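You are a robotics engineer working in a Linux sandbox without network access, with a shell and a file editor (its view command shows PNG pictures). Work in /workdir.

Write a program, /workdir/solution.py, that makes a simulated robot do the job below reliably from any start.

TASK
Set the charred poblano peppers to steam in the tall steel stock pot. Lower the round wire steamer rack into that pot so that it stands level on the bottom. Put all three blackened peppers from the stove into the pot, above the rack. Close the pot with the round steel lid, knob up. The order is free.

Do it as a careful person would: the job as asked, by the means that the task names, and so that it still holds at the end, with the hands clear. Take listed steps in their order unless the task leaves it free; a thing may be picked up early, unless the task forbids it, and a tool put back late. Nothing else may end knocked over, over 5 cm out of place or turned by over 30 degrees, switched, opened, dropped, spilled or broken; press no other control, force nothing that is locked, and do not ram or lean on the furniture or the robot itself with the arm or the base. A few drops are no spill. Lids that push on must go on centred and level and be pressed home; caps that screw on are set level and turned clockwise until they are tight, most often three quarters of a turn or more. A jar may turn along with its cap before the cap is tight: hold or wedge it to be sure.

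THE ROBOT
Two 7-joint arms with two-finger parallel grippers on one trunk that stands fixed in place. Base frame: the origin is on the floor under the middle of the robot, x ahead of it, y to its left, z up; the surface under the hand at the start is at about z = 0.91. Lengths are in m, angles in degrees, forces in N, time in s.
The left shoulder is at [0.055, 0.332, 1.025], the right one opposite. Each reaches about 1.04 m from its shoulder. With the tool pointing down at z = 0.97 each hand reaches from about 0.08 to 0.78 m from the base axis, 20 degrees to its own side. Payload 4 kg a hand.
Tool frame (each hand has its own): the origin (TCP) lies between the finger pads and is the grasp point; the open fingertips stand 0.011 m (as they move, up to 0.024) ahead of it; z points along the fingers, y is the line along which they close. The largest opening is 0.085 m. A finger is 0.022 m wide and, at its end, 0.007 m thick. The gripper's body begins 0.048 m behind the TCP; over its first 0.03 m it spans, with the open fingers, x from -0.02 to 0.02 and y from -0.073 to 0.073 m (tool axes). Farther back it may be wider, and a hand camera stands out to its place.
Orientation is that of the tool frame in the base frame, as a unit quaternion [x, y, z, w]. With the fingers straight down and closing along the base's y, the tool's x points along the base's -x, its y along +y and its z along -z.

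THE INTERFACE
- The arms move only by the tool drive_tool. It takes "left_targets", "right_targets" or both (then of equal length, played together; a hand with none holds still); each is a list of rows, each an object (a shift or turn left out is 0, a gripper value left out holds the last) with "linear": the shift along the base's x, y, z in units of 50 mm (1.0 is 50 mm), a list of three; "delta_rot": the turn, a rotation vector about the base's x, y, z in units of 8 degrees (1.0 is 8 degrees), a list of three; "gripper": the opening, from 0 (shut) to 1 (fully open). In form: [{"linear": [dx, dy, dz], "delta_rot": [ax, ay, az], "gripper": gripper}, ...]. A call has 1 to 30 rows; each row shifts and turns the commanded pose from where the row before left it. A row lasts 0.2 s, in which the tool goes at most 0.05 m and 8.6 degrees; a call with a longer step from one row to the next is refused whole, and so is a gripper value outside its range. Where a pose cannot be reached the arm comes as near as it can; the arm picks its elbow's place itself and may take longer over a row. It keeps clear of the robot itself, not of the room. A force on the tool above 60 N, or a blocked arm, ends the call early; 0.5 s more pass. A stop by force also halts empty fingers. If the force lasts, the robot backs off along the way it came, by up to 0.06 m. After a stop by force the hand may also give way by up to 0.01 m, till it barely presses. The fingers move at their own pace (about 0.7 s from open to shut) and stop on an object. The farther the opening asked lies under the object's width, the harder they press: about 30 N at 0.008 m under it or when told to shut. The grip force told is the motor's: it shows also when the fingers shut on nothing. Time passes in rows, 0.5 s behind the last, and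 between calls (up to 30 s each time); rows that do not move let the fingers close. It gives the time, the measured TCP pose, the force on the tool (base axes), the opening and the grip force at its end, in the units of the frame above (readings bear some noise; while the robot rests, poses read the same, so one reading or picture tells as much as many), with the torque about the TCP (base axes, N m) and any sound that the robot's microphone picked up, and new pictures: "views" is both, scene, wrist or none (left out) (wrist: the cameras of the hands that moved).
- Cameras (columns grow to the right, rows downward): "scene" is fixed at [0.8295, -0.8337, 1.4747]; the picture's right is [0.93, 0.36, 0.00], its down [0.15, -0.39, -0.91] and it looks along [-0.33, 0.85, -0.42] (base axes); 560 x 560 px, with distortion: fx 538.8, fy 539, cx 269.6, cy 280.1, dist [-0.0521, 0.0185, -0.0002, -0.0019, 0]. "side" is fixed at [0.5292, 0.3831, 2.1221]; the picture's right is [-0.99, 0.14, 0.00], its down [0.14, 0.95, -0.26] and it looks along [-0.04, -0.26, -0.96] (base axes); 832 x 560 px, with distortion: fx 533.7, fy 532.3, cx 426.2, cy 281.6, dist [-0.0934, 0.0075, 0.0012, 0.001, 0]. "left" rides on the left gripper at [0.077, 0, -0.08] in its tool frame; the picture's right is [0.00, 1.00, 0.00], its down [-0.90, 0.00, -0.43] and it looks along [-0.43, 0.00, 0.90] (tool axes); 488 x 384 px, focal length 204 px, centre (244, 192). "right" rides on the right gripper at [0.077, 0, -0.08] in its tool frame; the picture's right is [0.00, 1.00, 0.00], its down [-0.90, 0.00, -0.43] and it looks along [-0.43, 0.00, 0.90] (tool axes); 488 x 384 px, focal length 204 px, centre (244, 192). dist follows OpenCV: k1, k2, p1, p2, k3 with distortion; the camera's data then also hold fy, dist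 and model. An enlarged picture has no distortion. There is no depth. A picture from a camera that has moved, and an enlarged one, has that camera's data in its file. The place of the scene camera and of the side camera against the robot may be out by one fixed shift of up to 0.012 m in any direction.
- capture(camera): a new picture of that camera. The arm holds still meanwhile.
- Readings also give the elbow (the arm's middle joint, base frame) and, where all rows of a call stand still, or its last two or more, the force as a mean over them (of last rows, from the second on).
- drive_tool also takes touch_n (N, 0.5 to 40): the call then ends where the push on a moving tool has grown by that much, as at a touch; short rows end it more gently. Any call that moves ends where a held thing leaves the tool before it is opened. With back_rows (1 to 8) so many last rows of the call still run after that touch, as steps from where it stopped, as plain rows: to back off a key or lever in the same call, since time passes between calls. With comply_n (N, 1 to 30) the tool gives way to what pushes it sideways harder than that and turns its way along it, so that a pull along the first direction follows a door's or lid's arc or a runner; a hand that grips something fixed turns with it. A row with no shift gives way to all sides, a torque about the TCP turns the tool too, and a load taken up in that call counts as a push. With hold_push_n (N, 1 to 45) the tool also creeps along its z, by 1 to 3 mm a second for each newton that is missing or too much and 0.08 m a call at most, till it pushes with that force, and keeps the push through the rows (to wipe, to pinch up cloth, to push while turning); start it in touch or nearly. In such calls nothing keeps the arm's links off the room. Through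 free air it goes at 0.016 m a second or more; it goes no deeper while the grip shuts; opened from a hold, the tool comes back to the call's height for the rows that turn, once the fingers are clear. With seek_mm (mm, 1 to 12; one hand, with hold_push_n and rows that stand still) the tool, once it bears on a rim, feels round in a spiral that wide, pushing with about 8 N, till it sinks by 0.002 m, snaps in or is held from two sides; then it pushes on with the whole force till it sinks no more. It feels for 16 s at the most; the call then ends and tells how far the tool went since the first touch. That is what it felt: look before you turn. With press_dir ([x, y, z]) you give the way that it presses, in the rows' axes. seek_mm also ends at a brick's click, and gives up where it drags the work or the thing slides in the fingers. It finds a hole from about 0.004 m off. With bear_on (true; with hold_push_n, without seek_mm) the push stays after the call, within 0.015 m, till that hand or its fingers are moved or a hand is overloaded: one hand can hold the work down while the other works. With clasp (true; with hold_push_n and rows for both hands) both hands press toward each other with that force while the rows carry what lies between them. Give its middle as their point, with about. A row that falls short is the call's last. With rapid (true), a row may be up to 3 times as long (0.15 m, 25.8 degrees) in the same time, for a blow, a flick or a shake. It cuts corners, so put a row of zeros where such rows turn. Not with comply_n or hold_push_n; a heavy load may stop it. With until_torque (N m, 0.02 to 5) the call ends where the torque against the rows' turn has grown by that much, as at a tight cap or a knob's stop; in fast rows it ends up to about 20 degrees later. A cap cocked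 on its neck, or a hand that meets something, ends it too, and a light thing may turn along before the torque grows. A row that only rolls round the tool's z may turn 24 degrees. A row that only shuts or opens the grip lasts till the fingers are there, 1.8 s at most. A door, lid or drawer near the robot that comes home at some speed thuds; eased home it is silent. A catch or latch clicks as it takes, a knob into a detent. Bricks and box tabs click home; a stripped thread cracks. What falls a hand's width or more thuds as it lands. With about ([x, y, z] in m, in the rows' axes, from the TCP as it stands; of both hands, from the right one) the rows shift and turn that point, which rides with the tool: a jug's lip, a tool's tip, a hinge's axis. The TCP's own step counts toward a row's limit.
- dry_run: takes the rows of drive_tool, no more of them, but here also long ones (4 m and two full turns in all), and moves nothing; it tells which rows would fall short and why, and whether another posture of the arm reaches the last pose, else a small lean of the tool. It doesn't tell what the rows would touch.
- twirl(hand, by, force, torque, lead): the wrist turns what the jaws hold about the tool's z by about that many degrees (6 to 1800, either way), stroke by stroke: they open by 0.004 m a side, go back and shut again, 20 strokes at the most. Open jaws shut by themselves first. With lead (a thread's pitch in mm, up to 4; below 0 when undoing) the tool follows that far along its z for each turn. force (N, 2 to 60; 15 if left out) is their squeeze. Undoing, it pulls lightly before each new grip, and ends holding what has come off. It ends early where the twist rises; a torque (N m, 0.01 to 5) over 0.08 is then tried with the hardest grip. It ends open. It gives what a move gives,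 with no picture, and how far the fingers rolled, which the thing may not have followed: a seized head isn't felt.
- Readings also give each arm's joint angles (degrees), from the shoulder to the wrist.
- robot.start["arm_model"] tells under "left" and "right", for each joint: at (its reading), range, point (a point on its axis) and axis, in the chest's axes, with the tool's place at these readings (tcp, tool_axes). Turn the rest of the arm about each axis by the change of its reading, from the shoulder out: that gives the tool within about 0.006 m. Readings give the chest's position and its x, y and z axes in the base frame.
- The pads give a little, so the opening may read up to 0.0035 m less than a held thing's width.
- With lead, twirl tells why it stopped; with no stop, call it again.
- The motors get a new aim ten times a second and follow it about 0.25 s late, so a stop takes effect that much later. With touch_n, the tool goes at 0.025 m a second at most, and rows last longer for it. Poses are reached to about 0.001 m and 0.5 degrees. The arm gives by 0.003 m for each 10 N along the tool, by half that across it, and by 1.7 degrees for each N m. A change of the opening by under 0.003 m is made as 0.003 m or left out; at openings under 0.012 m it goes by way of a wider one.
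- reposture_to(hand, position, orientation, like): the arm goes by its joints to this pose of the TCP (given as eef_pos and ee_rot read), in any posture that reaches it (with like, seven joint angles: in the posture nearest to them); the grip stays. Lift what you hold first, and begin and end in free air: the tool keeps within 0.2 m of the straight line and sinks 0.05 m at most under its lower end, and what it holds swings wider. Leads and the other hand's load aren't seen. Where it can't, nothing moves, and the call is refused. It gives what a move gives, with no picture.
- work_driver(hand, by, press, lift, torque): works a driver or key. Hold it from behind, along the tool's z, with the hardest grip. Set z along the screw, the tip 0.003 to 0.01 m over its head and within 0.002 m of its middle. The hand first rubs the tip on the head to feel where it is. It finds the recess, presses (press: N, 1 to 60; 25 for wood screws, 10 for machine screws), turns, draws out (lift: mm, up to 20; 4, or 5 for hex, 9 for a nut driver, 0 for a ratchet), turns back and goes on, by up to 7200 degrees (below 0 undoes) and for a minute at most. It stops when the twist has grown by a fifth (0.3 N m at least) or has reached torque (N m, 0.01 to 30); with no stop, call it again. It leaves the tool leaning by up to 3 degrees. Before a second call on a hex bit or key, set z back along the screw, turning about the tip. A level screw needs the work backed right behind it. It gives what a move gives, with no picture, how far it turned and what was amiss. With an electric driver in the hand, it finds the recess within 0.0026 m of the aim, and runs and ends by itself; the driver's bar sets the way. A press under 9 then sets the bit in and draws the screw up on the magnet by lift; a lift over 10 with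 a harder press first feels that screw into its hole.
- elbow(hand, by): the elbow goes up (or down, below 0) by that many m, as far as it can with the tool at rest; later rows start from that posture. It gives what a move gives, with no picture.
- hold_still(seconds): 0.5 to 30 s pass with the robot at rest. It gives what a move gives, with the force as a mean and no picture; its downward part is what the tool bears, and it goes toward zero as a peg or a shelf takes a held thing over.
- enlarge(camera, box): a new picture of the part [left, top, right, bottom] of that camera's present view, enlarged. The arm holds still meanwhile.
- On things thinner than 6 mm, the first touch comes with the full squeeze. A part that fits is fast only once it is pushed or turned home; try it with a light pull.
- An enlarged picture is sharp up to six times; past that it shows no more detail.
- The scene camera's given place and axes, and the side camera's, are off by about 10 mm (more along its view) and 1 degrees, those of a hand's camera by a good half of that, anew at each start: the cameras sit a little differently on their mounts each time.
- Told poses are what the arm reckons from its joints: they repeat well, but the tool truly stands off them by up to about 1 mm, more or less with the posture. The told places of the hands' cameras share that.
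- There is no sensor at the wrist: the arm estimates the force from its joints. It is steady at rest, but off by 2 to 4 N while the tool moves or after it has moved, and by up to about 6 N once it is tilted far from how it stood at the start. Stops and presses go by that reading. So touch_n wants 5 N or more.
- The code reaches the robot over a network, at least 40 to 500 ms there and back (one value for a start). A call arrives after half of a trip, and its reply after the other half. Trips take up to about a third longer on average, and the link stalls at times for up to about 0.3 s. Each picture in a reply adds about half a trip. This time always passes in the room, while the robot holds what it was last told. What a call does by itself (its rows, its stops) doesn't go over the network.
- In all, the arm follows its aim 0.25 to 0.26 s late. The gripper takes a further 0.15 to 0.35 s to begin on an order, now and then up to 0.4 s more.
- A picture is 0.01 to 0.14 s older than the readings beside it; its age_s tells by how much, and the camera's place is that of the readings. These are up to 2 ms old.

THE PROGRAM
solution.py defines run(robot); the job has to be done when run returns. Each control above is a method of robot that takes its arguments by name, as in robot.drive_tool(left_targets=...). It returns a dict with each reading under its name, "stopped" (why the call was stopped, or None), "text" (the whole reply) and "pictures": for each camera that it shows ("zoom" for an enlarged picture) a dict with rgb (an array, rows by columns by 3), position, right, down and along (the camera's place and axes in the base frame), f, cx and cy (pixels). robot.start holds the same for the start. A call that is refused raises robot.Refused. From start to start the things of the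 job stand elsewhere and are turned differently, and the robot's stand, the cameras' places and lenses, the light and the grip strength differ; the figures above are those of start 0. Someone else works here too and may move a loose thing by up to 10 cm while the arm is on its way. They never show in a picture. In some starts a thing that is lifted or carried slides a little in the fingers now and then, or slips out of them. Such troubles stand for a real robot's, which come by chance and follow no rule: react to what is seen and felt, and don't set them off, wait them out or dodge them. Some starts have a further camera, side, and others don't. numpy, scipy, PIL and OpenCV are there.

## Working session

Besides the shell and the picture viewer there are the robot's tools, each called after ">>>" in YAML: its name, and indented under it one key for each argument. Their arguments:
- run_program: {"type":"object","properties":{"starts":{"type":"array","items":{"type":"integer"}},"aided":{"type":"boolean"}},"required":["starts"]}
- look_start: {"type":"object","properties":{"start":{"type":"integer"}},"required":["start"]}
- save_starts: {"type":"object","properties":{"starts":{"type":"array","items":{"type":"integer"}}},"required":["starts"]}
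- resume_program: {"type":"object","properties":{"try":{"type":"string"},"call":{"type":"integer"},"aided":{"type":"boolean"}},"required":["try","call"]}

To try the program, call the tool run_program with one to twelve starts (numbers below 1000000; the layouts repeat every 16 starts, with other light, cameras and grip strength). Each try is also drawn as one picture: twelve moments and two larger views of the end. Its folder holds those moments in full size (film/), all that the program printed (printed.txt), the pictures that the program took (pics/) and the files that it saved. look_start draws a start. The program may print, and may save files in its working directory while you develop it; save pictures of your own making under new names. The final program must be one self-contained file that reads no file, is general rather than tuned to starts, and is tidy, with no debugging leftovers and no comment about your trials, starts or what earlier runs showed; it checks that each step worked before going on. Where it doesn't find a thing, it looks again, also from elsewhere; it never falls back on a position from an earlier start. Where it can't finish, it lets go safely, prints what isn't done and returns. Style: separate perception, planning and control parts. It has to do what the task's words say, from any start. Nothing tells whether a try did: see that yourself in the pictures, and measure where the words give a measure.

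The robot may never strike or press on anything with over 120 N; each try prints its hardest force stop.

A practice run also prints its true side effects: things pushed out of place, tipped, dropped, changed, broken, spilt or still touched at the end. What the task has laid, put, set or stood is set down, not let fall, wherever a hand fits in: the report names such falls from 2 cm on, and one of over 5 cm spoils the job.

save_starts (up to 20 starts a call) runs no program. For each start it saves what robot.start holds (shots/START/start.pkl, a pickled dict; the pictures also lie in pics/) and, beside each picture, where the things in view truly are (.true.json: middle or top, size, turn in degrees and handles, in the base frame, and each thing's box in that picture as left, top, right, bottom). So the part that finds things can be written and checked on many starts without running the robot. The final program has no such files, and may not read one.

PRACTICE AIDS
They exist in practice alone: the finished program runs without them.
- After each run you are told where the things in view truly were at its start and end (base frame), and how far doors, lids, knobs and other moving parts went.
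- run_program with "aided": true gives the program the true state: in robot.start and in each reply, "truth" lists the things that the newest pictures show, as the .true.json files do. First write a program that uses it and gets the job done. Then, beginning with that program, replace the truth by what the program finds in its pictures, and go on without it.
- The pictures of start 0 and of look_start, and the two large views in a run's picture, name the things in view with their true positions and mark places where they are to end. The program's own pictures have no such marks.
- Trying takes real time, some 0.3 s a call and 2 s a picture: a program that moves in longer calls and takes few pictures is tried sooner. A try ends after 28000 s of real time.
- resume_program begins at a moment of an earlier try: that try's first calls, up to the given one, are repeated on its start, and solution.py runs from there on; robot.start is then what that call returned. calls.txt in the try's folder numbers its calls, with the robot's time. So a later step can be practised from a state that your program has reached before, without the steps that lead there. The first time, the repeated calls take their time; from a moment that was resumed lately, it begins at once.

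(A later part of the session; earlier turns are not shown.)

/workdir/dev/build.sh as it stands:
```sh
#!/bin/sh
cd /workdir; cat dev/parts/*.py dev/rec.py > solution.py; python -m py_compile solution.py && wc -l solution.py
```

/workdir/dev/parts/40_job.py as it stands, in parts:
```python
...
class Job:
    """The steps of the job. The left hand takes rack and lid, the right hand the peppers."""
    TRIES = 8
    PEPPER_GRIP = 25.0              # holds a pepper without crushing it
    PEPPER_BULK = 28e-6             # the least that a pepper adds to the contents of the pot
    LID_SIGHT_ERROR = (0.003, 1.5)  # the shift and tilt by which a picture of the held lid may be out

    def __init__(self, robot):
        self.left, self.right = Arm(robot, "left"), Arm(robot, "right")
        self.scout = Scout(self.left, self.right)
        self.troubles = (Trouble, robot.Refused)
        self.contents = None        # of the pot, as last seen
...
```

>>> resume_program:
  try: "023_start2011"
  call: 262

```text
start 2011: the program ran to its end; ended at 455 s after 0 calls; force stops 0; side effects: chile broken; picture: runs/030_start2011/film.png
truly, at the start (base frame, m): steamer rack middle [0.83, 0.27, 0.931], turned -90.0 degrees; tamale pot top [0.494, 0.052, 0.917], turned 87.0 degrees; charred poblano pepper middle [0.651, -0.247, 0.968], turned 70.0 degrees; tamale pot middle [0.494, 0.052, 1.008], turned 87.0 degrees; charred poblano pepper middle [0.713, -0.215, 0.964], turned 73.0 degrees; charred poblano pepper middle [0.685, -0.334, 0.972], turned -144.0 degrees; tamale pot lid middle [0.499, 0.411, 0.942], turned -15.0 degrees; left rear burner knob middle [0.414, -0.255, 0.832], turned to 128.0 degrees (shut 0.0, open 170.0); oven dial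 middle [0.414, -0.45, 0.832], turned to 0.0 degrees (shut 0.0, open 270.0); burner cap middle [0.65, -0.275, 0.93], turned -90.0 degrees; left front burner knob middle [0.414, -0.145, 0.832], turned to 128.0 degrees (shut 0.0, open 170.0); right rear burner knob middle [0.414, -0.645, 0.832], turned to 128.0 degrees (shut 0.0, open 170.0); burner grate middle [0.765, -0.275, 0.93], turned -90.0 degrees; burner cap middle [0.65, -0.625, 0.93], turned -90.0 degrees
truly, at the end (base frame, m): steamer rack middle [0.494, 0.051, 0.936], turned -33.0 degrees; charred poblano pepper middle [0.495, 0.01, 0.973], turned 76.0 degrees; tamale pot middle [0.494, 0.052, 1.008], turned 87.0 degrees; charred poblano pepper middle [0.458, 0.072, 0.974], turned 18.0 degrees; charred poblano pepper middle [0.685, -0.334, 0.972], turned -144.0 degrees; tamale pot lid middle [0.499, 0.411, 0.942], turned -15.0 degrees; burner cap middle [0.65, -0.275, 0.93], turned -90.0 degrees; burner grate middle [0.765, -0.275, 0.93], turned -90.0 degrees; spoon rest middle [0.803, -0.458, 0.924], turned -1.0 degrees; burner cap middle [0.88, -0.275, 0.93], turned -90.0 degrees; burner cap middle [0.65, -0.625, 0.93], turned -90.0 degrees; burner grate middle [0.765, -0.625, 0.93], turned -90.0 degrees; burner cap middle [0.88, -0.625, 0.93], turned -90.0 degrees; oven dial middle [0.414, -0.45, 0.832], turned to 0.0 degrees (shut 0.0, open 270.0); left front burner knob middle [0.414, -0.145, 0.832], turned to 128.0 degrees (shut 0.0, open 170.0)
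truly, parts that move: left rear burner knob turns from 0 (shut) to 170 (open) degrees: 128 at the start, 128 to 128 on the way, 128 at the end; oven dial turns from 0 (shut) to 270 (open) degrees: 0 at the start, 0 to 0 on the way, 0 at the end; left front burner knob turns from 0 (shut) to 170 (open) degrees: 128 at the start, 128 to 128 on the way, 128 at the end; right rear burner knob turns from 0 (shut) to 170 (open) degrees: 128 at the start, 128 to 128 on the way, 128 at the end
0.0852 0.0
```

```bash
cd /workdir/runs/023_start2011; sed -n 226,310p calls.txt | tr '\n' ';' | sed 's/ s drive_tool//g'
```

```text
226 413.9;227 415.2;228 416.7;229 420.0;230 421.3;231 424.5;232 424.7 s enlarge;233 425.9;234 426.2 s enlarge;235 427.3;236 427.5 s enlarge;237 428.5;238 428.8 s enlarge;239 429.8;240 430.0 s enlarge;241 431.2;242 431.4 s enlarge;243 432.5;244 432.7 s enlarge;245 433.8;246 434.0 s enlarge;247 439.4;248 439.7 s enlarge;249 440.9;250 441.1 s enlarge;251 442.4;252 442.6 s enlarge;253 443.9;254 444.1 s enlarge;255 445.4;256 445.6 s enlarge;257 446.9;258 447.1 s enlarge;259 448.4;260 448.6 s enlarge;261 451.9;262 455.0;263 460.8;264 461.0 s capture;265 464.0;266 465.4;267 466.9;268 468.3;269 469.4;270 470.9;271 472.3;272 473.2;273 474.1;274 475.1;275 476.5;276 477.4;277 478.4;278 479.3;279 480.2;280 481.2;281 482.8;282 484.1;283 485.1;284 486.9;285 487.9;286 488.9;287 495.6;288 498.4;289 499.8;290 507.9;291 508.1 s capture;292 511.3;293 518.0;294 519.1;295 521.5;296 523.5;297 524.8;298 526.3;299 529.3;300 530.2;301 534.9;302 535.2 s enlarge;303 536.3;304 536.6 s enlarge;305 537.6;306 537.9 s enlarge;307 538.9;308 539.1 s enlarge;309 540.2;310 540.4 s enlarge;
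```

>>> resume_program:
  try: "023_start2011"
  call: 222

```text
start 2011: the program ran to its end; ended at 400 s after 0 calls; force stops 0; side effects: chile is still touched; picture: runs/031_start2011/film.png
truly, at the start (base frame, m): steamer rack middle [0.83, 0.27, 0.931], turned -90.0 degrees; tamale pot top [0.494, 0.052, 0.917], turned 87.0 degrees; charred poblano pepper middle [0.651, -0.247, 0.968], turned 70.0 degrees; tamale pot middle [0.494, 0.052, 1.008], turned 87.0 degrees; charred poblano pepper middle [0.713, -0.215, 0.964], turned 73.0 degrees; charred poblano pepper middle [0.685, -0.334, 0.972], turned -144.0 degrees; tamale pot lid middle [0.499, 0.411, 0.942], turned -15.0 degrees; left rear burner knob middle [0.414, -0.255, 0.832], turned to 128.0 degrees (shut 0.0, open 170.0); oven dial middle [0.414, -0.45, 0.832], turned to 0.0 degrees (shut 0.0, open 270.0); burner cap middle [0.65, -0.275, 0.93], turned -90.0 degrees; left front burner knob middle [0.414, -0.145, 0.832], turned to 128.0 degrees (shut 0.0, open 170.0); right rear burner knob middle [0.414, -0.645, 0.832], turned to 128.0 degrees (shut 0.0, open 170.0); burner grate middle [0.765, -0.275, 0.93], turned -90.0 degrees; burner cap middle [0.65, -0.625, 0.93], turned -90.0 degrees
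truly, at the end (base frame, m): steamer rack middle [0.494, 0.051, 0.936], turned -33.0 degrees; charred poblano pepper middle [0.495, 0.01, 0.973], turned 76.0 degrees; tamale pot middle [0.494, 0.052, 1.008], turned 87.0 degrees; charred poblano pepper middle [0.496, 0.052, 1.193], turned 20.0 degrees; charred poblano pepper middle [0.685, -0.334, 0.972], turned -144.0 degrees; tamale pot lid middle [0.499, 0.411, 0.942], turned -15.0 degrees; left front burner knob middle [0.414, -0.145, 0.832], turned to 128.0 degrees (shut 0.0, open 170.0)
truly, parts that move: left rear burner knob turns from 0 (shut) to 170 (open) degrees: 128 at the start, 128 to 128 on the way, 128 at the end; oven dial turns from 0 (shut) to 270 (open) degrees: 0 at the start, 0 to 0 on the way, 0 at the end; left front burner knob turns from 0 (shut) to 170 (open) degrees: 128 at the start, 128 to 128 on the way, 128 at the end; right rear burner knob turns from 0 (shut) to 170 (open) degrees: 128 at the start, 128 to 128 on the way, 128 at the end
0.0461 24.6
```

>>> resume_program:
  try: "023_start2011"
  call: 225

```text
start 2011: the program ran to its end; ended at 411 s after 0 calls; force stops 0; side effects: chile is still touched; picture: runs/032_start2011/film.png
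truly, at the start (base frame, m): steamer rack middle [0.83, 0.27, 0.931], turned -90.0 degrees; tamale pot top [0.494, 0.052, 0.917], turned 87.0 degrees; charred poblano pepper middle [0.651, -0.247, 0.968], turned 70.0 degrees; tamale pot middle [0.494, 0.052, 1.008], turned 87.0 degrees; charred poblano pepper middle [0.713, -0.215, 0.964], turned 73.0 degrees; charred poblano pepper middle [0.685, -0.334, 0.972], turned -144.0 degrees; tamale pot lid middle [0.499, 0.411, 0.942], turned -15.0 degrees; left rear burner knob middle [0.414, -0.255, 0.832], turned to 128.0 degrees (shut 0.0, open 170.0); oven dial middle [0.414, -0.45, 0.832], turned to 0.0 degrees (shut 0.0, open 270.0); burner cap middle [0.65, -0.275, 0.93], turned -90.0 degrees; left front burner knob middle [0.414, -0.145, 0.832], turned to 128.0 degrees (shut 0.0, open 170.0); right rear burner knob middle [0.414, -0.645, 0.832], turned to 128.0 degrees (shut 0.0, open 170.0); burner grate middle [0.765, -0.275, 0.93], turned -90.0 degrees; burner cap middle [0.65, -0.625, 0.93], turned -90.0 degrees
truly, at the end (base frame, m): steamer rack middle [0.494, 0.051, 0.936], turned -33.0 degrees; charred poblano pepper middle [0.495, 0.01, 0.973], turned 76.0 degrees; tamale pot middle [0.494, 0.052, 1.008], turned 87.0 degrees; charred poblano pepper middle [0.458, 0.072, 0.991], turned 20.0 degrees; charred poblano pepper middle [0.685, -0.334, 0.972], turned -144.0 degrees; tamale pot lid middle [0.499, 0.411, 0.942], turned -15.0 degrees; left front burner knob middle [0.414, -0.145, 0.832], turned to 128.0 degrees (shut 0.0, open 170.0); left rear burner knob middle [0.414, -0.255, 0.832], turned to 128.0 degrees (shut 0.0, open 170.0); burner cap middle [0.65, -0.275, 0.93], turned -90.0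 degrees
truly, parts that move: left rear burner knob turns from 0 (shut) to 170 (open) degrees: 128 at the start, 128 to 128 on the way, 128 at the end; oven dial turns from 0 (shut) to 270 (open) degrees: 0 at the start, 0 to 0 on the way, 0 at the end; left front burner knob turns from 0 (shut) to 170 (open) degrees: 128 at the start, 128 to 128 on the way, 128 at the end; right rear burner knob turns from 0 (shut) to 170 (open) degrees: 128 at the start, 128 to 128 on the way, 128 at the end
0.0461 25.5
```

>>> resume_program:
  try: "023_start2011"
  call: 226

```text
start 2011: the program ran to its end; ended at 414 s after 0 calls; force stops 0; side effects: chile is still touched; steamer rack is still touched; picture: runs/033_start2011/film.png
truly, at the start (base frame, m): steamer rack middle [0.83, 0.27, 0.931], turned -90.0 degrees; tamale pot top [0.494, 0.052, 0.917], turned 87.0 degrees; charred poblano pepper middle [0.651, -0.247, 0.968], turned 70.0 degrees; tamale pot middle [0.494, 0.052, 1.008], turned 87.0 degrees; charred poblano pepper middle [0.713, -0.215, 0.964], turned 73.0 degrees; charred poblano pepper middle [0.685, -0.334, 0.972], turned -144.0 degrees; tamale pot lid middle [0.499, 0.411, 0.942], turned -15.0 degrees; left rear burner knob middle [0.414, -0.255, 0.832], turned to 128.0 degrees (shut 0.0, open 170.0); oven dial middle [0.414, -0.45, 0.832], turned to 0.0 degrees (shut 0.0, open 270.0); burner cap middle [0.65, -0.275, 0.93], turned -90.0 degrees; left front burner knob middle [0.414, -0.145, 0.832], turned to 128.0 degrees (shut 0.0, open 170.0); right rear burner knob middle [0.414, -0.645, 0.832], turned to 128.0 degrees (shut 0.0, open 170.0); burner grate middle [0.765, -0.275, 0.93], turned -90.0 degrees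; burner cap middle [0.65, -0.625, 0.93], turned -90.0 degrees
truly, at the end (base frame, m): steamer rack middle [0.495, 0.051, 0.936], turned -33.0 degrees; charred poblano pepper middle [0.496, 0.01, 0.973], turned 76.0 degrees; tamale pot middle [0.494, 0.052, 1.008], turned 87.0 degrees; charred poblano pepper middle [0.458, 0.073, 0.976], turned 18.0 degrees; charred poblano pepper middle [0.685, -0.334, 0.972], turned -144.0 degrees; tamale pot lid middle [0.499, 0.411, 0.942], turned -15.0 degrees; left front burner knob middle [0.414, -0.145, 0.832], turned to 128.0 degrees (shut 0.0, open 170.0); left rear burner knob middle [0.414, -0.255, 0.832], turned to 128.0 degrees (shut 0.0, open 170.0); burner cap middle [0.65, -0.275, 0.93], turned -90.0 degrees
truly, parts that move: left rear burner knob turns from 0 (shut) to 170 (open) degrees: 128 at the start, 128 to 128 on the way, 128 at the end; oven dial turns from 0 (shut) to 270 (open) degrees: 0 at the start, 0 to 0 on the way, 0 at the end; left front burner knob turns from 0 (shut) to 170 (open) degrees: 128 at the start, 128 to 128 on the way, 128 at the end; right rear burner knob turns from 0 (shut) to 170 (open) degrees: 128 at the start, 128 to 128 on the way, 128 at the end
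0.0461 25.4
```

>>> resume_program:
  try: "023_start2011"
  call: 227

```text
start 2011: the program ran to its end; ended at 416 s after 0 calls; force stops 0; side effects: none; picture: runs/034_start2011/film.png
truly, at the start (base frame, m): steamer rack middle [0.83, 0.27, 0.931], turned -90.0 degrees; tamale pot top [0.494, 0.052, 0.917], turned 87.0 degrees; charred poblano pepper middle [0.651, -0.247, 0.968], turned 70.0 degrees; tamale pot middle [0.494, 0.052, 1.008], turned 87.0 degrees; charred poblano pepper middle [0.713, -0.215, 0.964], turned 73.0 degrees; charred poblano pepper middle [0.685, -0.334, 0.972], turned -144.0 degrees; tamale pot lid middle [0.499, 0.411, 0.942], turned -15.0 degrees; left rear burner knob middle [0.414, -0.255, 0.832], turned to 128.0 degrees (shut 0.0, open 170.0); oven dial middle [0.414, -0.45, 0.832], turned to 0.0 degrees (shut 0.0, open 270.0); burner cap middle [0.65, -0.275, 0.93], turned -90.0 degrees; left front burner knob middle [0.414, -0.145, 0.832], turned to 128.0 degrees (shut 0.0, open 170.0); right rear burner knob middle [0.414, -0.645, 0.832], turned to 128.0 degrees (shut 0.0, open 170.0); burner grate middle [0.765, -0.275, 0.93], turned -90.0 degrees; burner cap middle [0.65, -0.625, 0.93], turned -90.0 degrees
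truly, at the end (base frame, m): steamer rack middle [0.495, 0.051, 0.936], turned -33.0 degrees; charred poblano pepper middle [0.496, 0.01, 0.973], turned 76.0 degrees; tamale pot middle [0.494, 0.052, 1.008], turned 87.0 degrees; charred poblano pepper middle [0.458, 0.072, 0.974], turned 18.0 degrees; charred poblano pepper middle [0.685, -0.334, 0.972], turned -144.0 degrees; tamale pot lid middle [0.499, 0.411, 0.942], turned -15.0 degrees; left front burner knob middle [0.414, -0.145, 0.832], turned to 128.0 degrees (shut 0.0, open 170.0); left rear burner knob middle [0.414, -0.255, 0.832], turned to 128.0 degrees (shut 0.0, open 170.0); burner cap middle [0.65, -0.275, 0.93], turned -90.0 degrees
truly, parts that move: left rear burner knob turns from 0 (shut) to 170 (open) degrees: 128 at the start, 128 to 128 on the way, 128 at the end; oven dial turns from 0 (shut) to 270 (open) degrees: 0 at the start, 0 to 0 on the way, 0 at the end; left front burner knob turns from 0 (shut) to 170 (open) degrees: 128 at the start, 128 to 128 on the way, 128 at the end; right rear burner knob turns from 0 (shut) to 170 (open) degrees: 128 at the start, 128 to 128 on the way, 128 at the end
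0.058 0.1
```

>>> resume_program:
  try: "023_start2011"
  call: 230

```text
start 2011: the program ran to its end; ended at 422 s after 0 calls; force stops 0; side effects: none; picture: runs/035_start2011/film.png
truly, at the start (base frame, m): steamer rack middle [0.83, 0.27, 0.931], turned -90.0 degrees; tamale pot top [0.494, 0.052, 0.917], turned 87.0 degrees; charred poblano pepper middle [0.651, -0.247, 0.968], turned 70.0 degrees; tamale pot middle [0.494, 0.052, 1.008], turned 87.0 degrees; charred poblano pepper middle [0.713, -0.215, 0.964], turned 73.0 degrees; charred poblano pepper middle [0.685, -0.334, 0.972], turned -144.0 degrees; tamale pot lid middle [0.499, 0.411, 0.942], turned -15.0 degrees; left rear burner knob middle [0.414, -0.255, 0.832], turned to 128.0 degrees (shut 0.0, open 170.0); oven dial middle [0.414, -0.45, 0.832], turned to 0.0 degrees (shut 0.0, open 270.0); burner cap middle [0.65, -0.275, 0.93], turned -90.0 degrees; left front burner knob middle [0.414, -0.145, 0.832], turned to 128.0 degrees (shut 0.0, open 170.0); right rear burner knob middle [0.414, -0.645, 0.832], turned to 128.0 degrees (shut 0.0, open 170.0); burner grate middle [0.765, -0.275, 0.93], turned -90.0 degrees; burner cap middle [0.65, -0.625, 0.93], turned -90.0 degrees
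truly, at the end (base frame, m): steamer rack middle [0.495, 0.051, 0.936], turned -33.0 degrees; charred poblano pepper middle [0.496, 0.01, 0.973], turned 76.0 degrees; tamale pot middle [0.494, 0.052, 1.008], turned 87.0 degrees; charred poblano pepper middle [0.458, 0.072, 0.974], turned 18.0 degrees; charred poblano pepper middle [0.685, -0.334, 0.972], turned -144.0 degrees; tamale pot lid middle [0.499, 0.411, 0.942], turned -15.0 degrees; left front burner knob middle [0.414, -0.145, 0.832], turned to 128.0 degrees (shut 0.0, open 170.0); burner cap middle [0.65, -0.275, 0.93], turned -90.0 degrees
truly, parts that move: left rear burner knob turns from 0 (shut) to 170 (open) degrees: 128 at the start, 128 to 128 on the way, 128 at the end; oven dial turns from 0 (shut) to 270 (open) degrees: 0 at the start, 0 to 0 on the way, 0 at the end; left front burner knob turns from 0 (shut) to 170 (open) degrees: 128 at the start, 128 to 128 on the way, 128 at the end; right rear burner knob turns from 0 (shut) to 170 (open) degrees: 128 at the start, 128 to 128 on the way, 128 at the end
0.0848 0.1
```

>>> resume_program:
  try: "023_start2011"
  call: 246

```text
start 2011: the program ran to its end; ended at 434 s after 0 calls; force stops 0; side effects: none; picture: runs/036_start2011/film.png
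truly, at the start (base frame, m): steamer rack middle [0.83, 0.27, 0.931], turned -90.0 degrees; tamale pot top [0.494, 0.052, 0.917], turned 87.0 degrees; charred poblano pepper middle [0.651, -0.247, 0.968], turned 70.0 degrees; tamale pot middle [0.494, 0.052, 1.008], turned 87.0 degrees; charred poblano pepper middle [0.713, -0.215, 0.964], turned 73.0 degrees; charred poblano pepper middle [0.685, -0.334, 0.972], turned -144.0 degrees; tamale pot lid middle [0.499, 0.411, 0.942], turned -15.0 degrees; left rear burner knob middle [0.414, -0.255, 0.832], turned to 128.0 degrees (shut 0.0, open 170.0); oven dial middle [0.414, -0.45, 0.832], turned to 0.0 degrees (shut 0.0, open 270.0); burner cap middle [0.65, -0.275, 0.93], turned -90.0 degrees; left front burner knob middle [0.414, -0.145, 0.832], turned to 128.0 degrees (shut 0.0, open 170.0); right rear burner knob middle [0.414, -0.645, 0.832], turned to 128.0 degrees (shut 0.0, open 170.0); burner grate middle [0.765, -0.275, 0.93], turned -90.0 degrees; burner cap middle [0.65, -0.625, 0.93], turned -90.0 degrees
truly, at the end (base frame, m): steamer rack middle [0.495, 0.051, 0.936], turned -33.0 degrees; charred poblano pepper middle [0.496, 0.01, 0.973], turned 76.0 degrees; tamale pot middle [0.494, 0.052, 1.008], turned 87.0 degrees; charred poblano pepper middle [0.458, 0.072, 0.974], turned 18.0 degrees; charred poblano pepper middle [0.685, -0.334, 0.972], turned -144.0 degrees; tamale pot lid middle [0.499, 0.411, 0.942], turned -15.0 degrees; left front burner knob middle [0.414, -0.145, 0.832], turned to 128.0 degrees (shut 0.0, open 170.0); burner cap middle [0.65, -0.275, 0.93], turned -90.0 degrees
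truly, parts that move: left rear burner knob turns from 0 (shut) to 170 (open) degrees: 128 at the start, 128 to 128 on the way, 128 at the end; oven dial turns from 0 (shut) to 270 (open) degrees: 0 at the start, 0 to 0 on the way, 0 at the end; left front burner knob turns from 0 (shut) to 170 (open) degrees: 128 at the start, 128 to 128 on the way, 128 at the end; right rear burner knob turns from 0 (shut) to 170 (open) degrees: 128 at the start, 128 to 128 on the way, 128 at the end
0.0848 0.1
```

>>> resume_program:
  try: "023_start2011"
  call: 260

```text
start 2011: the program ran to its end; ended at 449 s after 0 calls; force stops 0; side effects: none; picture: runs/037_start2011/film.png
truly, at the start (base frame, m): steamer rack middle [0.83, 0.27, 0.931], turned -90.0 degrees; tamale pot top [0.494, 0.052, 0.917], turned 87.0 degrees; charred poblano pepper middle [0.651, -0.247, 0.968], turned 70.0 degrees; tamale pot middle [0.494, 0.052, 1.008], turned 87.0 degrees; charred poblano pepper middle [0.713, -0.215, 0.964], turned 73.0 degrees; charred poblano pepper middle [0.685, -0.334, 0.972], turned -144.0 degrees; tamale pot lid middle [0.499, 0.411, 0.942], turned -15.0 degrees; left rear burner knob middle [0.414, -0.255, 0.832], turned to 128.0 degrees (shut 0.0, open 170.0); oven dial middle [0.414, -0.45, 0.832], turned to 0.0 degrees (shut 0.0, open 270.0); burner cap middle [0.65, -0.275, 0.93], turned -90.0 degrees; left front burner knob middle [0.414, -0.145, 0.832], turned to 128.0 degrees (shut 0.0, open 170.0); right rear burner knob middle [0.414, -0.645, 0.832], turned to 128.0 degrees (shut 0.0, open 170.0); burner grate middle [0.765, -0.275, 0.93], turned -90.0 degrees; burner cap middle [0.65, -0.625, 0.93], turned -90.0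 degrees
truly, at the end (base frame, m): steamer rack middle [0.495, 0.051, 0.936], turned -33.0 degrees; charred poblano pepper middle [0.496, 0.01, 0.973], turned 76.0 degrees; tamale pot middle [0.494, 0.052, 1.008], turned 87.0 degrees; charred poblano pepper middle [0.685, -0.334, 0.972], turned -144.0 degrees; tamale pot lid middle [0.499, 0.411, 0.942], turned -15.0 degrees; burner cap middle [0.65, -0.275, 0.93], turned -90.0 degrees; burner grate middle [0.765, -0.275, 0.93], turned -90.0 degrees; spoon rest middle [0.803, -0.458, 0.924], turned -1.0 degrees; burner cap middle [0.88, -0.275, 0.93], turned -90.0 degrees; burner cap middle [0.65, -0.625, 0.93], turned -90.0 degrees; burner grate middle [0.765, -0.625, 0.93], turned -90.0 degrees; oven dial middle [0.414, -0.45, 0.832], turned to 0.0 degrees (shut 0.0, open 270.0); left rear burner knob middle [0.414, -0.255, 0.832], turned to 128.0 degrees (shut 0.0, open 170.0); burner cap middle [0.88, -0.625, 0.93], turned -90.0 degrees
truly, parts that move: left rear burner knob turns from 0 (shut) to 170 (open) degrees: 128 at the start, 128 to 128 on the way, 128 at the end; oven dial turns from 0 (shut) to 270 (open) degrees: 0 at the start, 0 to 0 on the way, 0 at the end; left front burner knob turns from 0 (shut) to 170 (open) degrees: 128 at the start, 128 to 128 on the way, 128 at the end; right rear burner knob turns from 0 (shut) to 170 (open) degrees: 128 at the start, 128 to 128 on the way, 128 at the end
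0.0848 0.1
```

>>> resume_program:
  try: "023_start2011"
  call: 261

```text
start 2011: the program ran to its end; ended at 452 s after 0 calls; force stops 0; side effects: none; picture: runs/038_start2011/film.png
truly, at the start (base frame, m): steamer rack middle [0.83, 0.27, 0.931], turned -90.0 degrees; tamale pot top [0.494, 0.052, 0.917], turned 87.0 degrees; charred poblano pepper middle [0.651, -0.247, 0.968], turned 70.0 degrees; tamale pot middle [0.494, 0.052, 1.008], turned 87.0 degrees; charred poblano pepper middle [0.713, -0.215, 0.964], turned 73.0 degrees; charred poblano pepper middle [0.685, -0.334, 0.972], turned -144.0 degrees; tamale pot lid middle [0.499, 0.411, 0.942], turned -15.0 degrees; left rear burner knob middle [0.414, -0.255, 0.832], turned to 128.0 degrees (shut 0.0, open 170.0); oven dial middle [0.414, -0.45, 0.832], turned to 0.0 degrees (shut 0.0, open 270.0); burner cap middle [0.65, -0.275, 0.93], turned -90.0 degrees; left front burner knob middle [0.414, -0.145, 0.832], turned to 128.0 degrees (shut 0.0, open 170.0); right rear burner knob middle [0.414, -0.645, 0.832], turned to 128.0 degrees (shut 0.0, open 170.0); burner grate middle [0.765, -0.275, 0.93], turned -90.0 degrees; burner cap middle [0.65, -0.625, 0.93], turned -90.0 degrees
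truly, at the end (base frame, m): steamer rack middle [0.495, 0.051, 0.936], turned -33.0 degrees; charred poblano pepper middle [0.496, 0.01, 0.973], turned 76.0 degrees; tamale pot middle [0.494, 0.052, 1.008], turned 87.0 degrees; charred poblano pepper middle [0.458, 0.072, 0.974], turned 18.0 degrees; charred poblano pepper middle [0.685, -0.334, 0.972], turned -144.0 degrees; tamale pot lid middle [0.499, 0.411, 0.942], turned -15.0 degrees; burner cap middle [0.65, -0.275, 0.93], turned -90.0 degrees; burner grate middle [0.765, -0.275, 0.93], turned -90.0 degrees; spoon rest middle [0.803, -0.458, 0.924], turned -1.0 degrees; burner cap middle [0.88, -0.275, 0.93], turned -90.0 degrees; burner cap middle [0.65, -0.625, 0.93], turned -90.0 degrees; burner grate middle [0.765, -0.625, 0.93], turned -90.0 degrees; left rear burner knob middle [0.414, -0.255, 0.832], turned to 128.0 degrees (shut 0.0, open 170.0); burner cap middle [0.88, -0.625, 0.93], turned -90.0 degrees
truly, parts that move: left rear burner knob turns from 0 (shut) to 170 (open) degrees: 128 at the start, 128 to 128 on the way, 128 at the end; oven dial turns from 0 (shut) to 270 (open) degrees: 0 at the start, 0 to 0 on the way, 0 at the end; left front burner knob turns from 0 (shut) to 170 (open) degrees: 128 at the start, 128 to 128 on the way, 128 at the end; right rear burner knob turns from 0 (shut) to 170 (open) degrees: 128 at the start, 128 to 128 on the way, 128 at the end
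0.0848 0.1
```

```bash
cd /workdir/runs; ls -la --time-style=full-iso -d 02[5-9]* 03*; ls 030_start2011 030_start2011/film; cat 030_start2011/calls.txt | tail -3
```

```text
drwxr-xr-x 3 agent agent 4096 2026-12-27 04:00:57.652995513 +0000 025_start2010
drwxr-xr-x 3 agent agent 4096 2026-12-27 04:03:44.505002551 +0000 026_start2011
drwxr-xr-x 4 agent agent 4096 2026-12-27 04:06:45.245010174 +0000 027_start2010
drwxr-xr-x 3 agent agent 4096 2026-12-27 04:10:02.845018509 +0000 028_start2011
drwxr-xr-x 3 agent agent 4096 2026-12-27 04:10:57.149020799 +0000 029_start2011
drwxr-xr-x 3 agent agent 4096 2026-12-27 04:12:20.145024300 +0000 030_start2011
drwxr-xr-x 3 agent agent 4096 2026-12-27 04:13:13.081026532 +0000 031_start2011
drwxr-xr-x 3 agent agent 4096 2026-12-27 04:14:03.317028651 +0000 032_start2011
drwxr-xr-x 3 agent agent 4096 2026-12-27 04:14:58.513030979 +0000 033_start2011
drwxr-xr-x 3 agent agent 4096 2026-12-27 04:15:42.225032823 +0000 034_start2011
drwxr-xr-x 3 agent agent 4096 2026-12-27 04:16:22.709034531 +0000 035_start2011
drwxr-xr-x 4 agent agent 4096 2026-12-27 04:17:17.069036823 +0000 036_start2011
drwxr-xr-x 4 agent agent 4096 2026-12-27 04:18:02.329038732 +0000 037_start2011
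drwxr-xr-x 3 agent agent 4096 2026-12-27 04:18:52.753040859 +0000 038_start2011
030_start2011:
calls.txt
film
film.png
printed.txt
solution.py

030_start2011/film:
00_377s.png
01_377s.png
02_397s.png
03_397s.png
04_397s.png
05_420s.png
06_420s.png
07_442s.png
08_442s.png
09_442s.png
10_455s.png
11_455s.png
260 448.6 s enlarge
261 451.9 s drive_tool
262 455.1 s drive_tool
```

```bash
cd /workdir; cat > solution.py <<'E'
def run(robot):
    r = robot.hold_still(seconds=20)
    print(r['right_gripper_width'], r['right_grasp_force'], r['right_eef_pos'])
E
```

```text
(no output)
```

>>> resume_program:
  try: "023_start2011"
  call: 261

```text
start 2011: the program ran to its end; ended at 473 s after 1 calls; force stops 0; side effects: none; picture: runs/039_start2011/film.png
truly, at the start (base frame, m): steamer rack middle [0.83, 0.27, 0.931], turned -90.0 degrees; tamale pot top [0.494, 0.052, 0.917], turned 87.0 degrees; charred poblano pepper middle [0.651, -0.247, 0.968], turned 70.0 degrees; tamale pot middle [0.494, 0.052, 1.008], turned 87.0 degrees; charred poblano pepper middle [0.713, -0.215, 0.964], turned 73.0 degrees; charred poblano pepper middle [0.685, -0.334, 0.972], turned -144.0 degrees; tamale pot lid middle [0.499, 0.411, 0.942], turned -15.0 degrees; left rear burner knob middle [0.414, -0.255, 0.832], turned to 128.0 degrees (shut 0.0, open 170.0); oven dial middle [0.414, -0.45, 0.832], turned to 0.0 degrees (shut 0.0, open 270.0); burner cap middle [0.65, -0.275, 0.93], turned -90.0 degrees; left front burner knob middle [0.414, -0.145, 0.832], turned to 128.0 degrees (shut 0.0, open 170.0); right rear burner knob middle [0.414, -0.645, 0.832], turned to 128.0 degrees (shut 0.0, open 170.0); burner grate middle [0.765, -0.275, 0.93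], turned -90.0 degrees; burner cap middle [0.65, -0.625, 0.93], turned -90.0 degrees
truly, at the end (base frame, m): steamer rack middle [0.495, 0.051, 0.936], turned -33.0 degrees; charred poblano pepper middle [0.496, 0.01, 0.973], turned 76.0 degrees; tamale pot middle [0.494, 0.052, 1.008], turned 87.0 degrees; charred poblano pepper middle [0.458, 0.072, 0.974], turned 18.0 degrees; charred poblano pepper middle [0.685, -0.334, 0.972], turned -144.0 degrees; tamale pot lid middle [0.499, 0.411, 0.942], turned -15.0 degrees; burner cap middle [0.65, -0.275, 0.93], turned -90.0 degrees; burner grate middle [0.765, -0.275, 0.93], turned -90.0 degrees; spoon rest middle [0.803, -0.458, 0.924], turned -1.0 degrees; burner cap middle [0.88, -0.275, 0.93], turned -90.0 degrees; burner cap middle [0.65, -0.625, 0.93], turned -90.0 degrees; burner grate middle [0.765, -0.625, 0.93], turned -90.0 degrees; left rear burner knob middle [0.414, -0.255, 0.832], turned to 128.0 degrees (shut 0.0, open 170.0); burner cap middle [0.88, -0.625, 0.93], turned -90.0 degrees
truly, parts that move: left rear burner knob turns from 0 (shut) to 170 (open) degrees: 128 at the start, 128 to 128 on the way, 128 at the end; oven dial turns from 0 (shut) to 270 (open) degrees: 0 at the start, 0 to 0 on the way, 0 at the end; left front burner knob turns from 0 (shut) to 170 (open) degrees: 128 at the start, 128 to 128 on the way, 128 at the end; right rear burner knob turns from 0 (shut) to 170 (open) degrees: 128 at the start, 128 to 128 on the way, 128 at the end
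0.0848 0.1 [0.6551, -0.3534, 1.1534]
```

```bash
cd /workdir; cat > dev/stress.py <<'E'
TARGET, CYCLES = 25.0, 8
def run(robot):
    s = robot.start
    open0 = s['right_gripper_width']
    st = dict(r=s, aim=open0)
    def grip(a):
        st['aim'] = a
        st['r'] = robot.drive_tool(right_targets=[{"gripper": min(a / 0.085, 1)}])
    w = lambda: st['r']['right_gripper_width']
    f = lambda: st['r']['right_grasp_force']
    first = WIDTH
    for c in range(CYCLES):
        grip(first + 0.0004 * (c % 8) - 0.0012)
        seq = []
        while st['aim'] > w() - 0.009:
            if f() >= TARGET and st['aim'] < w() - 0.003: break
            grip(st['aim'] - (0.0031 if f() < 10 else 0.001 if f() < 17 else 0.0003))
            seq.append((st['aim'] * 1000, w() * 1000, f()))
        print(len(seq), 'minw %.1f maxf %.0f' % (min(x[1] for x in seq), max(x[2] for x in seq)), ' '.join('%.1f/%.1f:%.0f' % x for x in seq[-2:]))
        grip(open0)
WIDTH = 0.055
E
cp dev/stress.py solution.py
```

```text
(no output)
```

>>> resume_program:
  try: "023_start2011"
  call: 189
  aided: true

```text
start 2011: the program ran to its end; ended at 508 s after 132 calls; force stops 0; side effects: chile broken; picture: runs/040_start2011/film.png
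truly, at the start (base frame, m): steamer rack middle [0.83, 0.27, 0.931], turned -90.0 degrees; tamale pot top [0.494, 0.052, 0.917], turned 87.0 degrees; charred poblano pepper middle [0.651, -0.247, 0.968], turned 70.0 degrees; tamale pot middle [0.494, 0.052, 1.008], turned 87.0 degrees; charred poblano pepper middle [0.713, -0.215, 0.964], turned 73.0 degrees; charred poblano pepper middle [0.685, -0.334, 0.972], turned -144.0 degrees; tamale pot lid middle [0.499, 0.411, 0.942], turned -15.0 degrees; left rear burner knob middle [0.414, -0.255, 0.832], turned to 128.0 degrees (shut 0.0, open 170.0); oven dial middle [0.414, -0.45, 0.832], turned to 0.0 degrees (shut 0.0, open 270.0); burner cap middle [0.65, -0.275, 0.93], turned -90.0 degrees; left front burner knob middle [0.414, -0.145, 0.832], turned to 128.0 degrees (shut 0.0, open 170.0); right rear burner knob middle [0.414, -0.645, 0.832], turned to 128.0 degrees (shut 0.0, open 170.0); burner grate middle [0.765, -0.275, 0.93], turned -90.0 degrees; burner cap middle [0.65, -0.625, 0.93], turned -90.0 degrees
truly, at the end (base frame, m): steamer rack middle [0.494, 0.051, 0.936], turned -33.0 degrees; tamale pot top [0.494, 0.052, 0.917], turned 87.0 degrees; charred poblano pepper middle [0.495, 0.01, 0.973], turned 76.0 degrees; tamale pot middle [0.494, 0.052, 1.008], turned 87.0 degrees; charred poblano pepper middle [0.712, -0.212, 0.963], turned 71.0 degrees; charred poblano pepper middle [0.685, -0.334, 0.972], turned -144.0 degrees; tamale pot lid middle [0.499, 0.411, 0.942], turned -15.0 degrees; burner grate middle [0.765, -0.275, 0.93], turned -90.0 degrees; burner cap middle [0.65, -0.275, 0.93], turned -90.0 degrees; burner cap middle [0.88, -0.275, 0.93], turned -90.0 degrees; spoon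 rest middle [0.803, -0.458, 0.924], turned -1.0 degrees; left rear burner knob middle [0.414, -0.255, 0.832], turned to 128.0 degrees (shut 0.0, open 170.0); left front burner knob middle [0.414, -0.145, 0.832], turned to 128.0 degrees (shut 0.0, open 170.0); oven dial middle [0.414, -0.45, 0.832], turned to 0.0 degrees (shut 0.0, open 270.0); burner grate middle [0.765, -0.625, 0.93], turned -90.0 degrees; burner cap middle [0.65, -0.625, 0.93], turned -90.0 degrees
truly, parts that move: left rear burner knob turns from 0 (shut) to 170 (open) degrees: 128 at the start, 128 to 128 on the way, 128 at the end; oven dial turns from 0 (shut) to 270 (open) degrees: 0 at the start, 0 to 0 on the way, 0 at the end; left front burner knob turns from 0 (shut) to 170 (open) degrees: 128 at the start, 128 to 128 on the way, 128 at the end; right rear burner knob turns from 0 (shut) to 170 (open) degrees: 128 at the start, 128 to 128 on the way, 128 at the end; top drawer slides from 0 (shut) to 475 (open) mm: 0 at the start, 0 to 0 on the way, 0 at the end; dial turns from 0 (shut) to 355 (open) degrees: 0 at the start, 0 to 0 on the way, 0 at the end; second drawer slides from 0 (shut) to 475 (open) mm: 0 at the start, 0 to 0 on the way, 0 at the end
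12 minw 48.5 maxf 25 43.5/49.6:22 43.2/48.5:25
21 minw 46.4 maxf 26 40.5/46.7:24 40.2/46.4:26
12 minw 46.1 maxf 30 40.1/46.4:23 39.8/46.1:30
14 minw 45.6 maxf 30 39.9/46.1:23 39.6/45.6:30
16 minw 45.6 maxf 30 39.7/46.1:24 39.4/45.6:30
12 minw 46.1 maxf 26 39.9/46.1:22 39.6/46.1:26
15 minw 46.1 maxf 26 40.1/46.1:22 39.8/46.1:26
14 minw 46.1 maxf 25 40.1/46.1:23 39.8/46.1:25
```

```bash
cd /workdir; sed 's/^TARGET, CYCLES = .*/TARGET, CYCLES = 19.5, 24/' dev/stress.py > solution.py
```

```text
(no output)
```

>>> resume_program:
  try: "023_start2011"
  call: 189
  aided: true

```text
start 2011: the program ran to its end; ended at 619 s after 203 calls; force stops 0; side effects: none; picture: runs/041_start2011/film.png
truly, at the start (base frame, m): steamer rack middle [0.83, 0.27, 0.931], turned -90.0 degrees; tamale pot top [0.494, 0.052, 0.917], turned 87.0 degrees; charred poblano pepper middle [0.651, -0.247, 0.968], turned 70.0 degrees; tamale pot middle [0.494, 0.052, 1.008], turned 87.0 degrees; charred poblano pepper middle [0.713, -0.215, 0.964], turned 73.0 degrees; charred poblano pepper middle [0.685, -0.334, 0.972], turned -144.0 degrees; tamale pot lid middle [0.499, 0.411, 0.942], turned -15.0 degrees; left rear burner knob middle [0.414, -0.255, 0.832], turned to 128.0 degrees (shut 0.0, open 170.0); oven dial middle [0.414, -0.45, 0.832], turned to 0.0 degrees (shut 0.0, open 270.0); burner cap middle [0.65, -0.275, 0.93], turned -90.0 degrees; left front burner knob middle [0.414, -0.145, 0.832], turned to 128.0 degrees (shut 0.0, open 170.0); right rear burner knob middle [0.414, -0.645, 0.832], turned to 128.0 degrees (shut 0.0, open 170.0); burner grate middle [0.765, -0.275, 0.93], turned -90.0 degrees; burner cap middle [0.65, -0.625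, 0.93], turned -90.0 degrees
truly, at the end (base frame, m): steamer rack middle [0.494, 0.051, 0.936], turned -33.0 degrees; charred poblano pepper middle [0.495, 0.01, 0.973], turned 76.0 degrees; tamale pot middle [0.494, 0.052, 1.008], turned 87.0 degrees; charred poblano pepper middle [0.717, -0.204, 0.962], turned 72.0 degrees; charred poblano pepper middle [0.685, -0.333, 0.972], turned -144.0 degrees; tamale pot lid middle [0.499, 0.411, 0.942], turned -15.0 degrees; burner grate middle [0.765, -0.275, 0.93], turned -90.0 degrees; burner cap middle [0.65, -0.275, 0.93], turned -90.0 degrees; burner cap middle [0.88, -0.275, 0.93], turned -90.0 degrees; spoon rest middle [0.803, -0.458, 0.924], turned -1.0 degrees; left front burner knob middle [0.414, -0.145, 0.832], turned to 128.0 degrees (shut 0.0, open 170.0); oven dial middle [0.414, -0.45, 0.832], turned to 0.0 degrees (shut 0.0, open 270.0); burner grate middle [0.765, -0.625, 0.93], turned -90.0 degrees; burner cap middle [0.65, -0.625, 0.93], turned -90.0 degrees; burner cap middle [0.88, -0.625, 0.93], turned -90.0 degrees; masa harina bowl middle [1.05, 0.065, 0.946], turned -90.0 degrees
truly, parts that move: left rear burner knob turns from 0 (shut) to 170 (open) degrees: 128 at the start, 128 to 128 on the way, 128 at the end; oven dial turns from 0 (shut) to 270 (open) degrees: 0 at the start, 0 to 0 on the way, 0 at the end; left front burner knob turns from 0 (shut) to 170 (open) degrees: 128 at the start, 128 to 128 on the way, 128 at the end; right rear burner knob turns from 0 (shut) to 170 (open) degrees: 128 at the start, 128 to 128 on the way, 128 at the end
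4 minw 49.6 maxf 22 46.6/50.3:15 45.6/49.6:22
3 minw 49.6 maxf 23 48.0/50.3:10 44.9/49.6:23
7 minw 48.8 maxf 22 44.4/49.1:18 44.1/48.8:22
4 minw 48.8 maxf 20 45.7/49.1:16 44.7/48.8:20
8 minw 48.8 maxf 22 44.2/49.1:18 43.9/48.8:22
5 minw 48.8 maxf 22 45.5/49.1:15 44.5/48.8:22
9 minw 48.8 maxf 23 44.0/48.8:19 43.7/48.8:23
9 minw 48.8 maxf 23 44.4/49.1:17 44.1/48.8:23
5 minw 48.8 maxf 23 44.2/48.8:19 43.9/48.8:23
5 minw 48.8 maxf 23 44.6/49.1:17 44.3/48.8:23
7 minw 48.8 maxf 23 44.4/49.1:18 44.1/48.8:23
6 minw 48.8 maxf 23 44.4/49.1:19 44.1/48.8:23
8 minw 48.8 maxf 23 44.2/49.1:18 43.9/48.8:23
8 minw 48.8 maxf 23 44.6/49.1:18 44.3/48.8:23
7 minw 48.8 maxf 23 44.6/49.1:19 44.3/48.8:23
10 minw 48.5 maxf 27 44.1/48.8:17 43.1/48.5:22
5 minw 48.5 maxf 22 44.2/48.8:18 43.9/48.5:22
4 minw 48.5 maxf 22 44.9/48.8:16 43.9/48.5:22
6 minw 48.5 maxf 23 44.0/48.5:19 43.7/48.5:23
8 minw 48.5 maxf 23 43.8/48.5:19 43.5/48.5:23
8 minw 48.5 maxf 23 44.2/48.8:18 43.9/48.5:23
5 minw 47.6 maxf 26 46.2/48.8:10 43.1/47.6:23
6 minw 47.6 maxf 23 43.5/47.9:19 43.2/47.6:23
8 minw 47.6 maxf 23 43.3/47.9:18 43.0/47.6:23
```

```bash
cd /workdir; sed -e 's/^TARGET, CYCLES = .*/TARGET, CYCLES = 19.5, 24/' -e 's/^WIDTH = .*/WIDTH = 0.043/' dev/stress.py > solution.py
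```

```text
(no output)
```

>>> resume_program:
  try: "023_start2010"
  call: 112
  aided: true

```text
start 2010: the program ran to its end; ended at 440 s after 145 calls; force stops 0; side effects: none; picture: runs/042_start2010/film.png
truly, at the start (base frame, m): steamer rack middle [0.767, 0.232, 0.931], turned 86.0 degrees; tamale pot top [0.55, -0.03, 0.917], turned 0.0 degrees; charred poblano pepper middle [0.601, -0.347, 0.968], turned 70.0 degrees; tamale pot middle [0.55, -0.03, 1.008], turned 0.0 degrees; charred poblano pepper middle [0.663, -0.315, 0.964], turned 73.0 degrees; charred poblano pepper middle [0.635, -0.434, 0.972], turned -144.0 degrees; tamale pot lid middle [0.462, 0.343, 0.942], turned -5.0 degrees; left rear burner knob middle [0.364, -0.355, 0.832], turned to 128.0 degrees (shut 0.0, open 170.0); burner cap middle [0.6, -0.375, 0.93], turned -90.0 degrees; left front burner knob middle [0.364, -0.245, 0.832], turned to 128.0 degrees (shut 0.0, open 170.0); oven dial middle [0.364, -0.55, 0.832], turned to 0.0 degrees (shut 0.0, open 270.0); burner grate middle [0.715, -0.375, 0.93], turned -90.0 degrees; tongs middle [0.457, 0.672, 0.927], turned 0.0 degrees
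truly, at the end (base frame, m): steamer rack middle [0.55, -0.03, 0.936], turned 144.0 degrees; tamale pot top [0.55, -0.03, 0.917], turned 0.0 degrees; charred poblano pepper middle [0.602, -0.345, 0.968], turned 77.0 degrees; tamale pot middle [0.55, -0.03, 1.008], turned 0.0 degrees; charred poblano pepper middle [0.664, -0.314, 0.964], turned 73.0 degrees; charred poblano pepper middle [0.635, -0.434, 0.972], turned -144.0 degrees; tamale pot lid middle [0.462, 0.343, 0.942], turned -5.0 degrees; burner cap middle [0.6, -0.375, 0.93], turned -90.0 degrees; burner grate middle [0.715, -0.375, 0.93], turned -90.0 degrees; burner cap middle [0.83, -0.375, 0.93], turned -90.0 degrees; left rear burner knob middle [0.364, -0.355, 0.832], turned to 128.0 degrees (shut 0.0, open 170.0); spoon rest middle [0.753, -0.558, 0.924], turned -1.0 degrees; left front burner knob middle [0.364, -0.245, 0.832], turned to 128.0 degrees (shut 0.0, open 170.0); oven dial middle [0.364, -0.55, 0.832], turned to 0.0 degrees (shut 0.0, open 270.0); burner cap middle [0.6, -0.725, 0.93], turned -90.0 degrees; tongs middle [0.457, 0.672, 0.927], turned 0.0 degrees
truly, parts that move: left rear burner knob turns from 0 (shut) to 170 (open) degrees: 128 at the start, 128 to 128 on the way, 128 at the end; left front burner knob turns from 0 (shut) to 170 (open) degrees: 128 at the start, 128 to 128 on the way, 128 at the end; oven dial turns from 0 (shut) to 270 (open) degrees: 0 at the start, 0 to 0 on the way, 0 at the end; dial turns from 0 (shut) to 355 (open) degrees: 0 at the start, 0 to 0 on the way, 0 at the end; top drawer slides from 0 (shut) to 475 (open) mm: 0 at the start, 0 to 0 on the way, 0 at the end; second drawer slides from 0 (shut) to 475 (open) mm: 0 at the start,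 0 to 0 on the way, 0 at the end
2 minw 40.3 maxf 21 38.7/41.2:10 35.6/40.3:21
3 minw 40.3 maxf 24 36.0/40.3:17 35.0/40.3:24
3 minw 40.3 maxf 20 36.4/40.9:16 35.4/40.3:20
4 minw 40.3 maxf 20 35.8/40.3:19 35.5/40.3:20
3 minw 40.3 maxf 20 37.2/40.9:14 36.2/40.3:20
4 minw 40.3 maxf 20 36.6/40.9:15 35.6/40.3:20
4 minw 39.6 maxf 20 34.9/39.6:19 34.6/39.6:20
4 minw 39.6 maxf 24 35.3/40.0:17 34.3/39.6:24
3 minw 39.6 maxf 20 35.6/40.0:15 34.6/39.6:20
3 minw 39.6 maxf 20 36.0/39.6:16 35.0/39.6:20
4 minw 39.6 maxf 20 35.4/39.6:16 34.4/39.6:20
4 minw 39.6 maxf 20 35.8/40.0:15 34.8/39.6:20
4 minw 38.9 maxf 34 36.9/39.6:10 33.8/38.9:21
7 minw 38.3 maxf 24 33.6/38.9:18 33.3/38.3:24
5 minw 38.9 maxf 20 33.9/38.9:19 33.6/38.9:20
5 minw 38.9 maxf 20 34.3/38.9:19 34.0/38.9:20
4 minw 38.9 maxf 20 34.6/38.9:16 33.6/38.9:20
4 minw 38.9 maxf 20 35.0/38.9:16 34.0/38.9:20
5 minw 38.3 maxf 24 34.4/38.9:16 33.4/38.3:24
3 minw 38.9 maxf 21 36.8/39.6:9 33.7/38.9:21
3 minw 38.9 maxf 21 37.2/39.6:8 34.1/38.9:21
7 minw 38.3 maxf 24 33.6/38.9:18 33.3/38.3:24
5 minw 38.9 maxf 20 34.6/38.9:17 33.6/38.9:20
4 minw 38.9 maxf 20 35.3/39.2:15 34.3/38.9:20
```

```bash
cd /workdir; sed -i 's/    PEPPER_GRIP = 25.0              # holds/    PEPPER_GRIP = 21.0              # holds/' dev/parts/40_job.py; grep -n PEPPER_GRIP dev/parts/*.py; sh dev/build.sh
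```

```text
dev/parts/40_job.py:10:    PEPPER_GRIP = 21.0              # holds a pepper without crushing it
dev/parts/40_job.py:115:        self.right.squeeze(self.PEPPER_GRIP)
1391 solution.py
```

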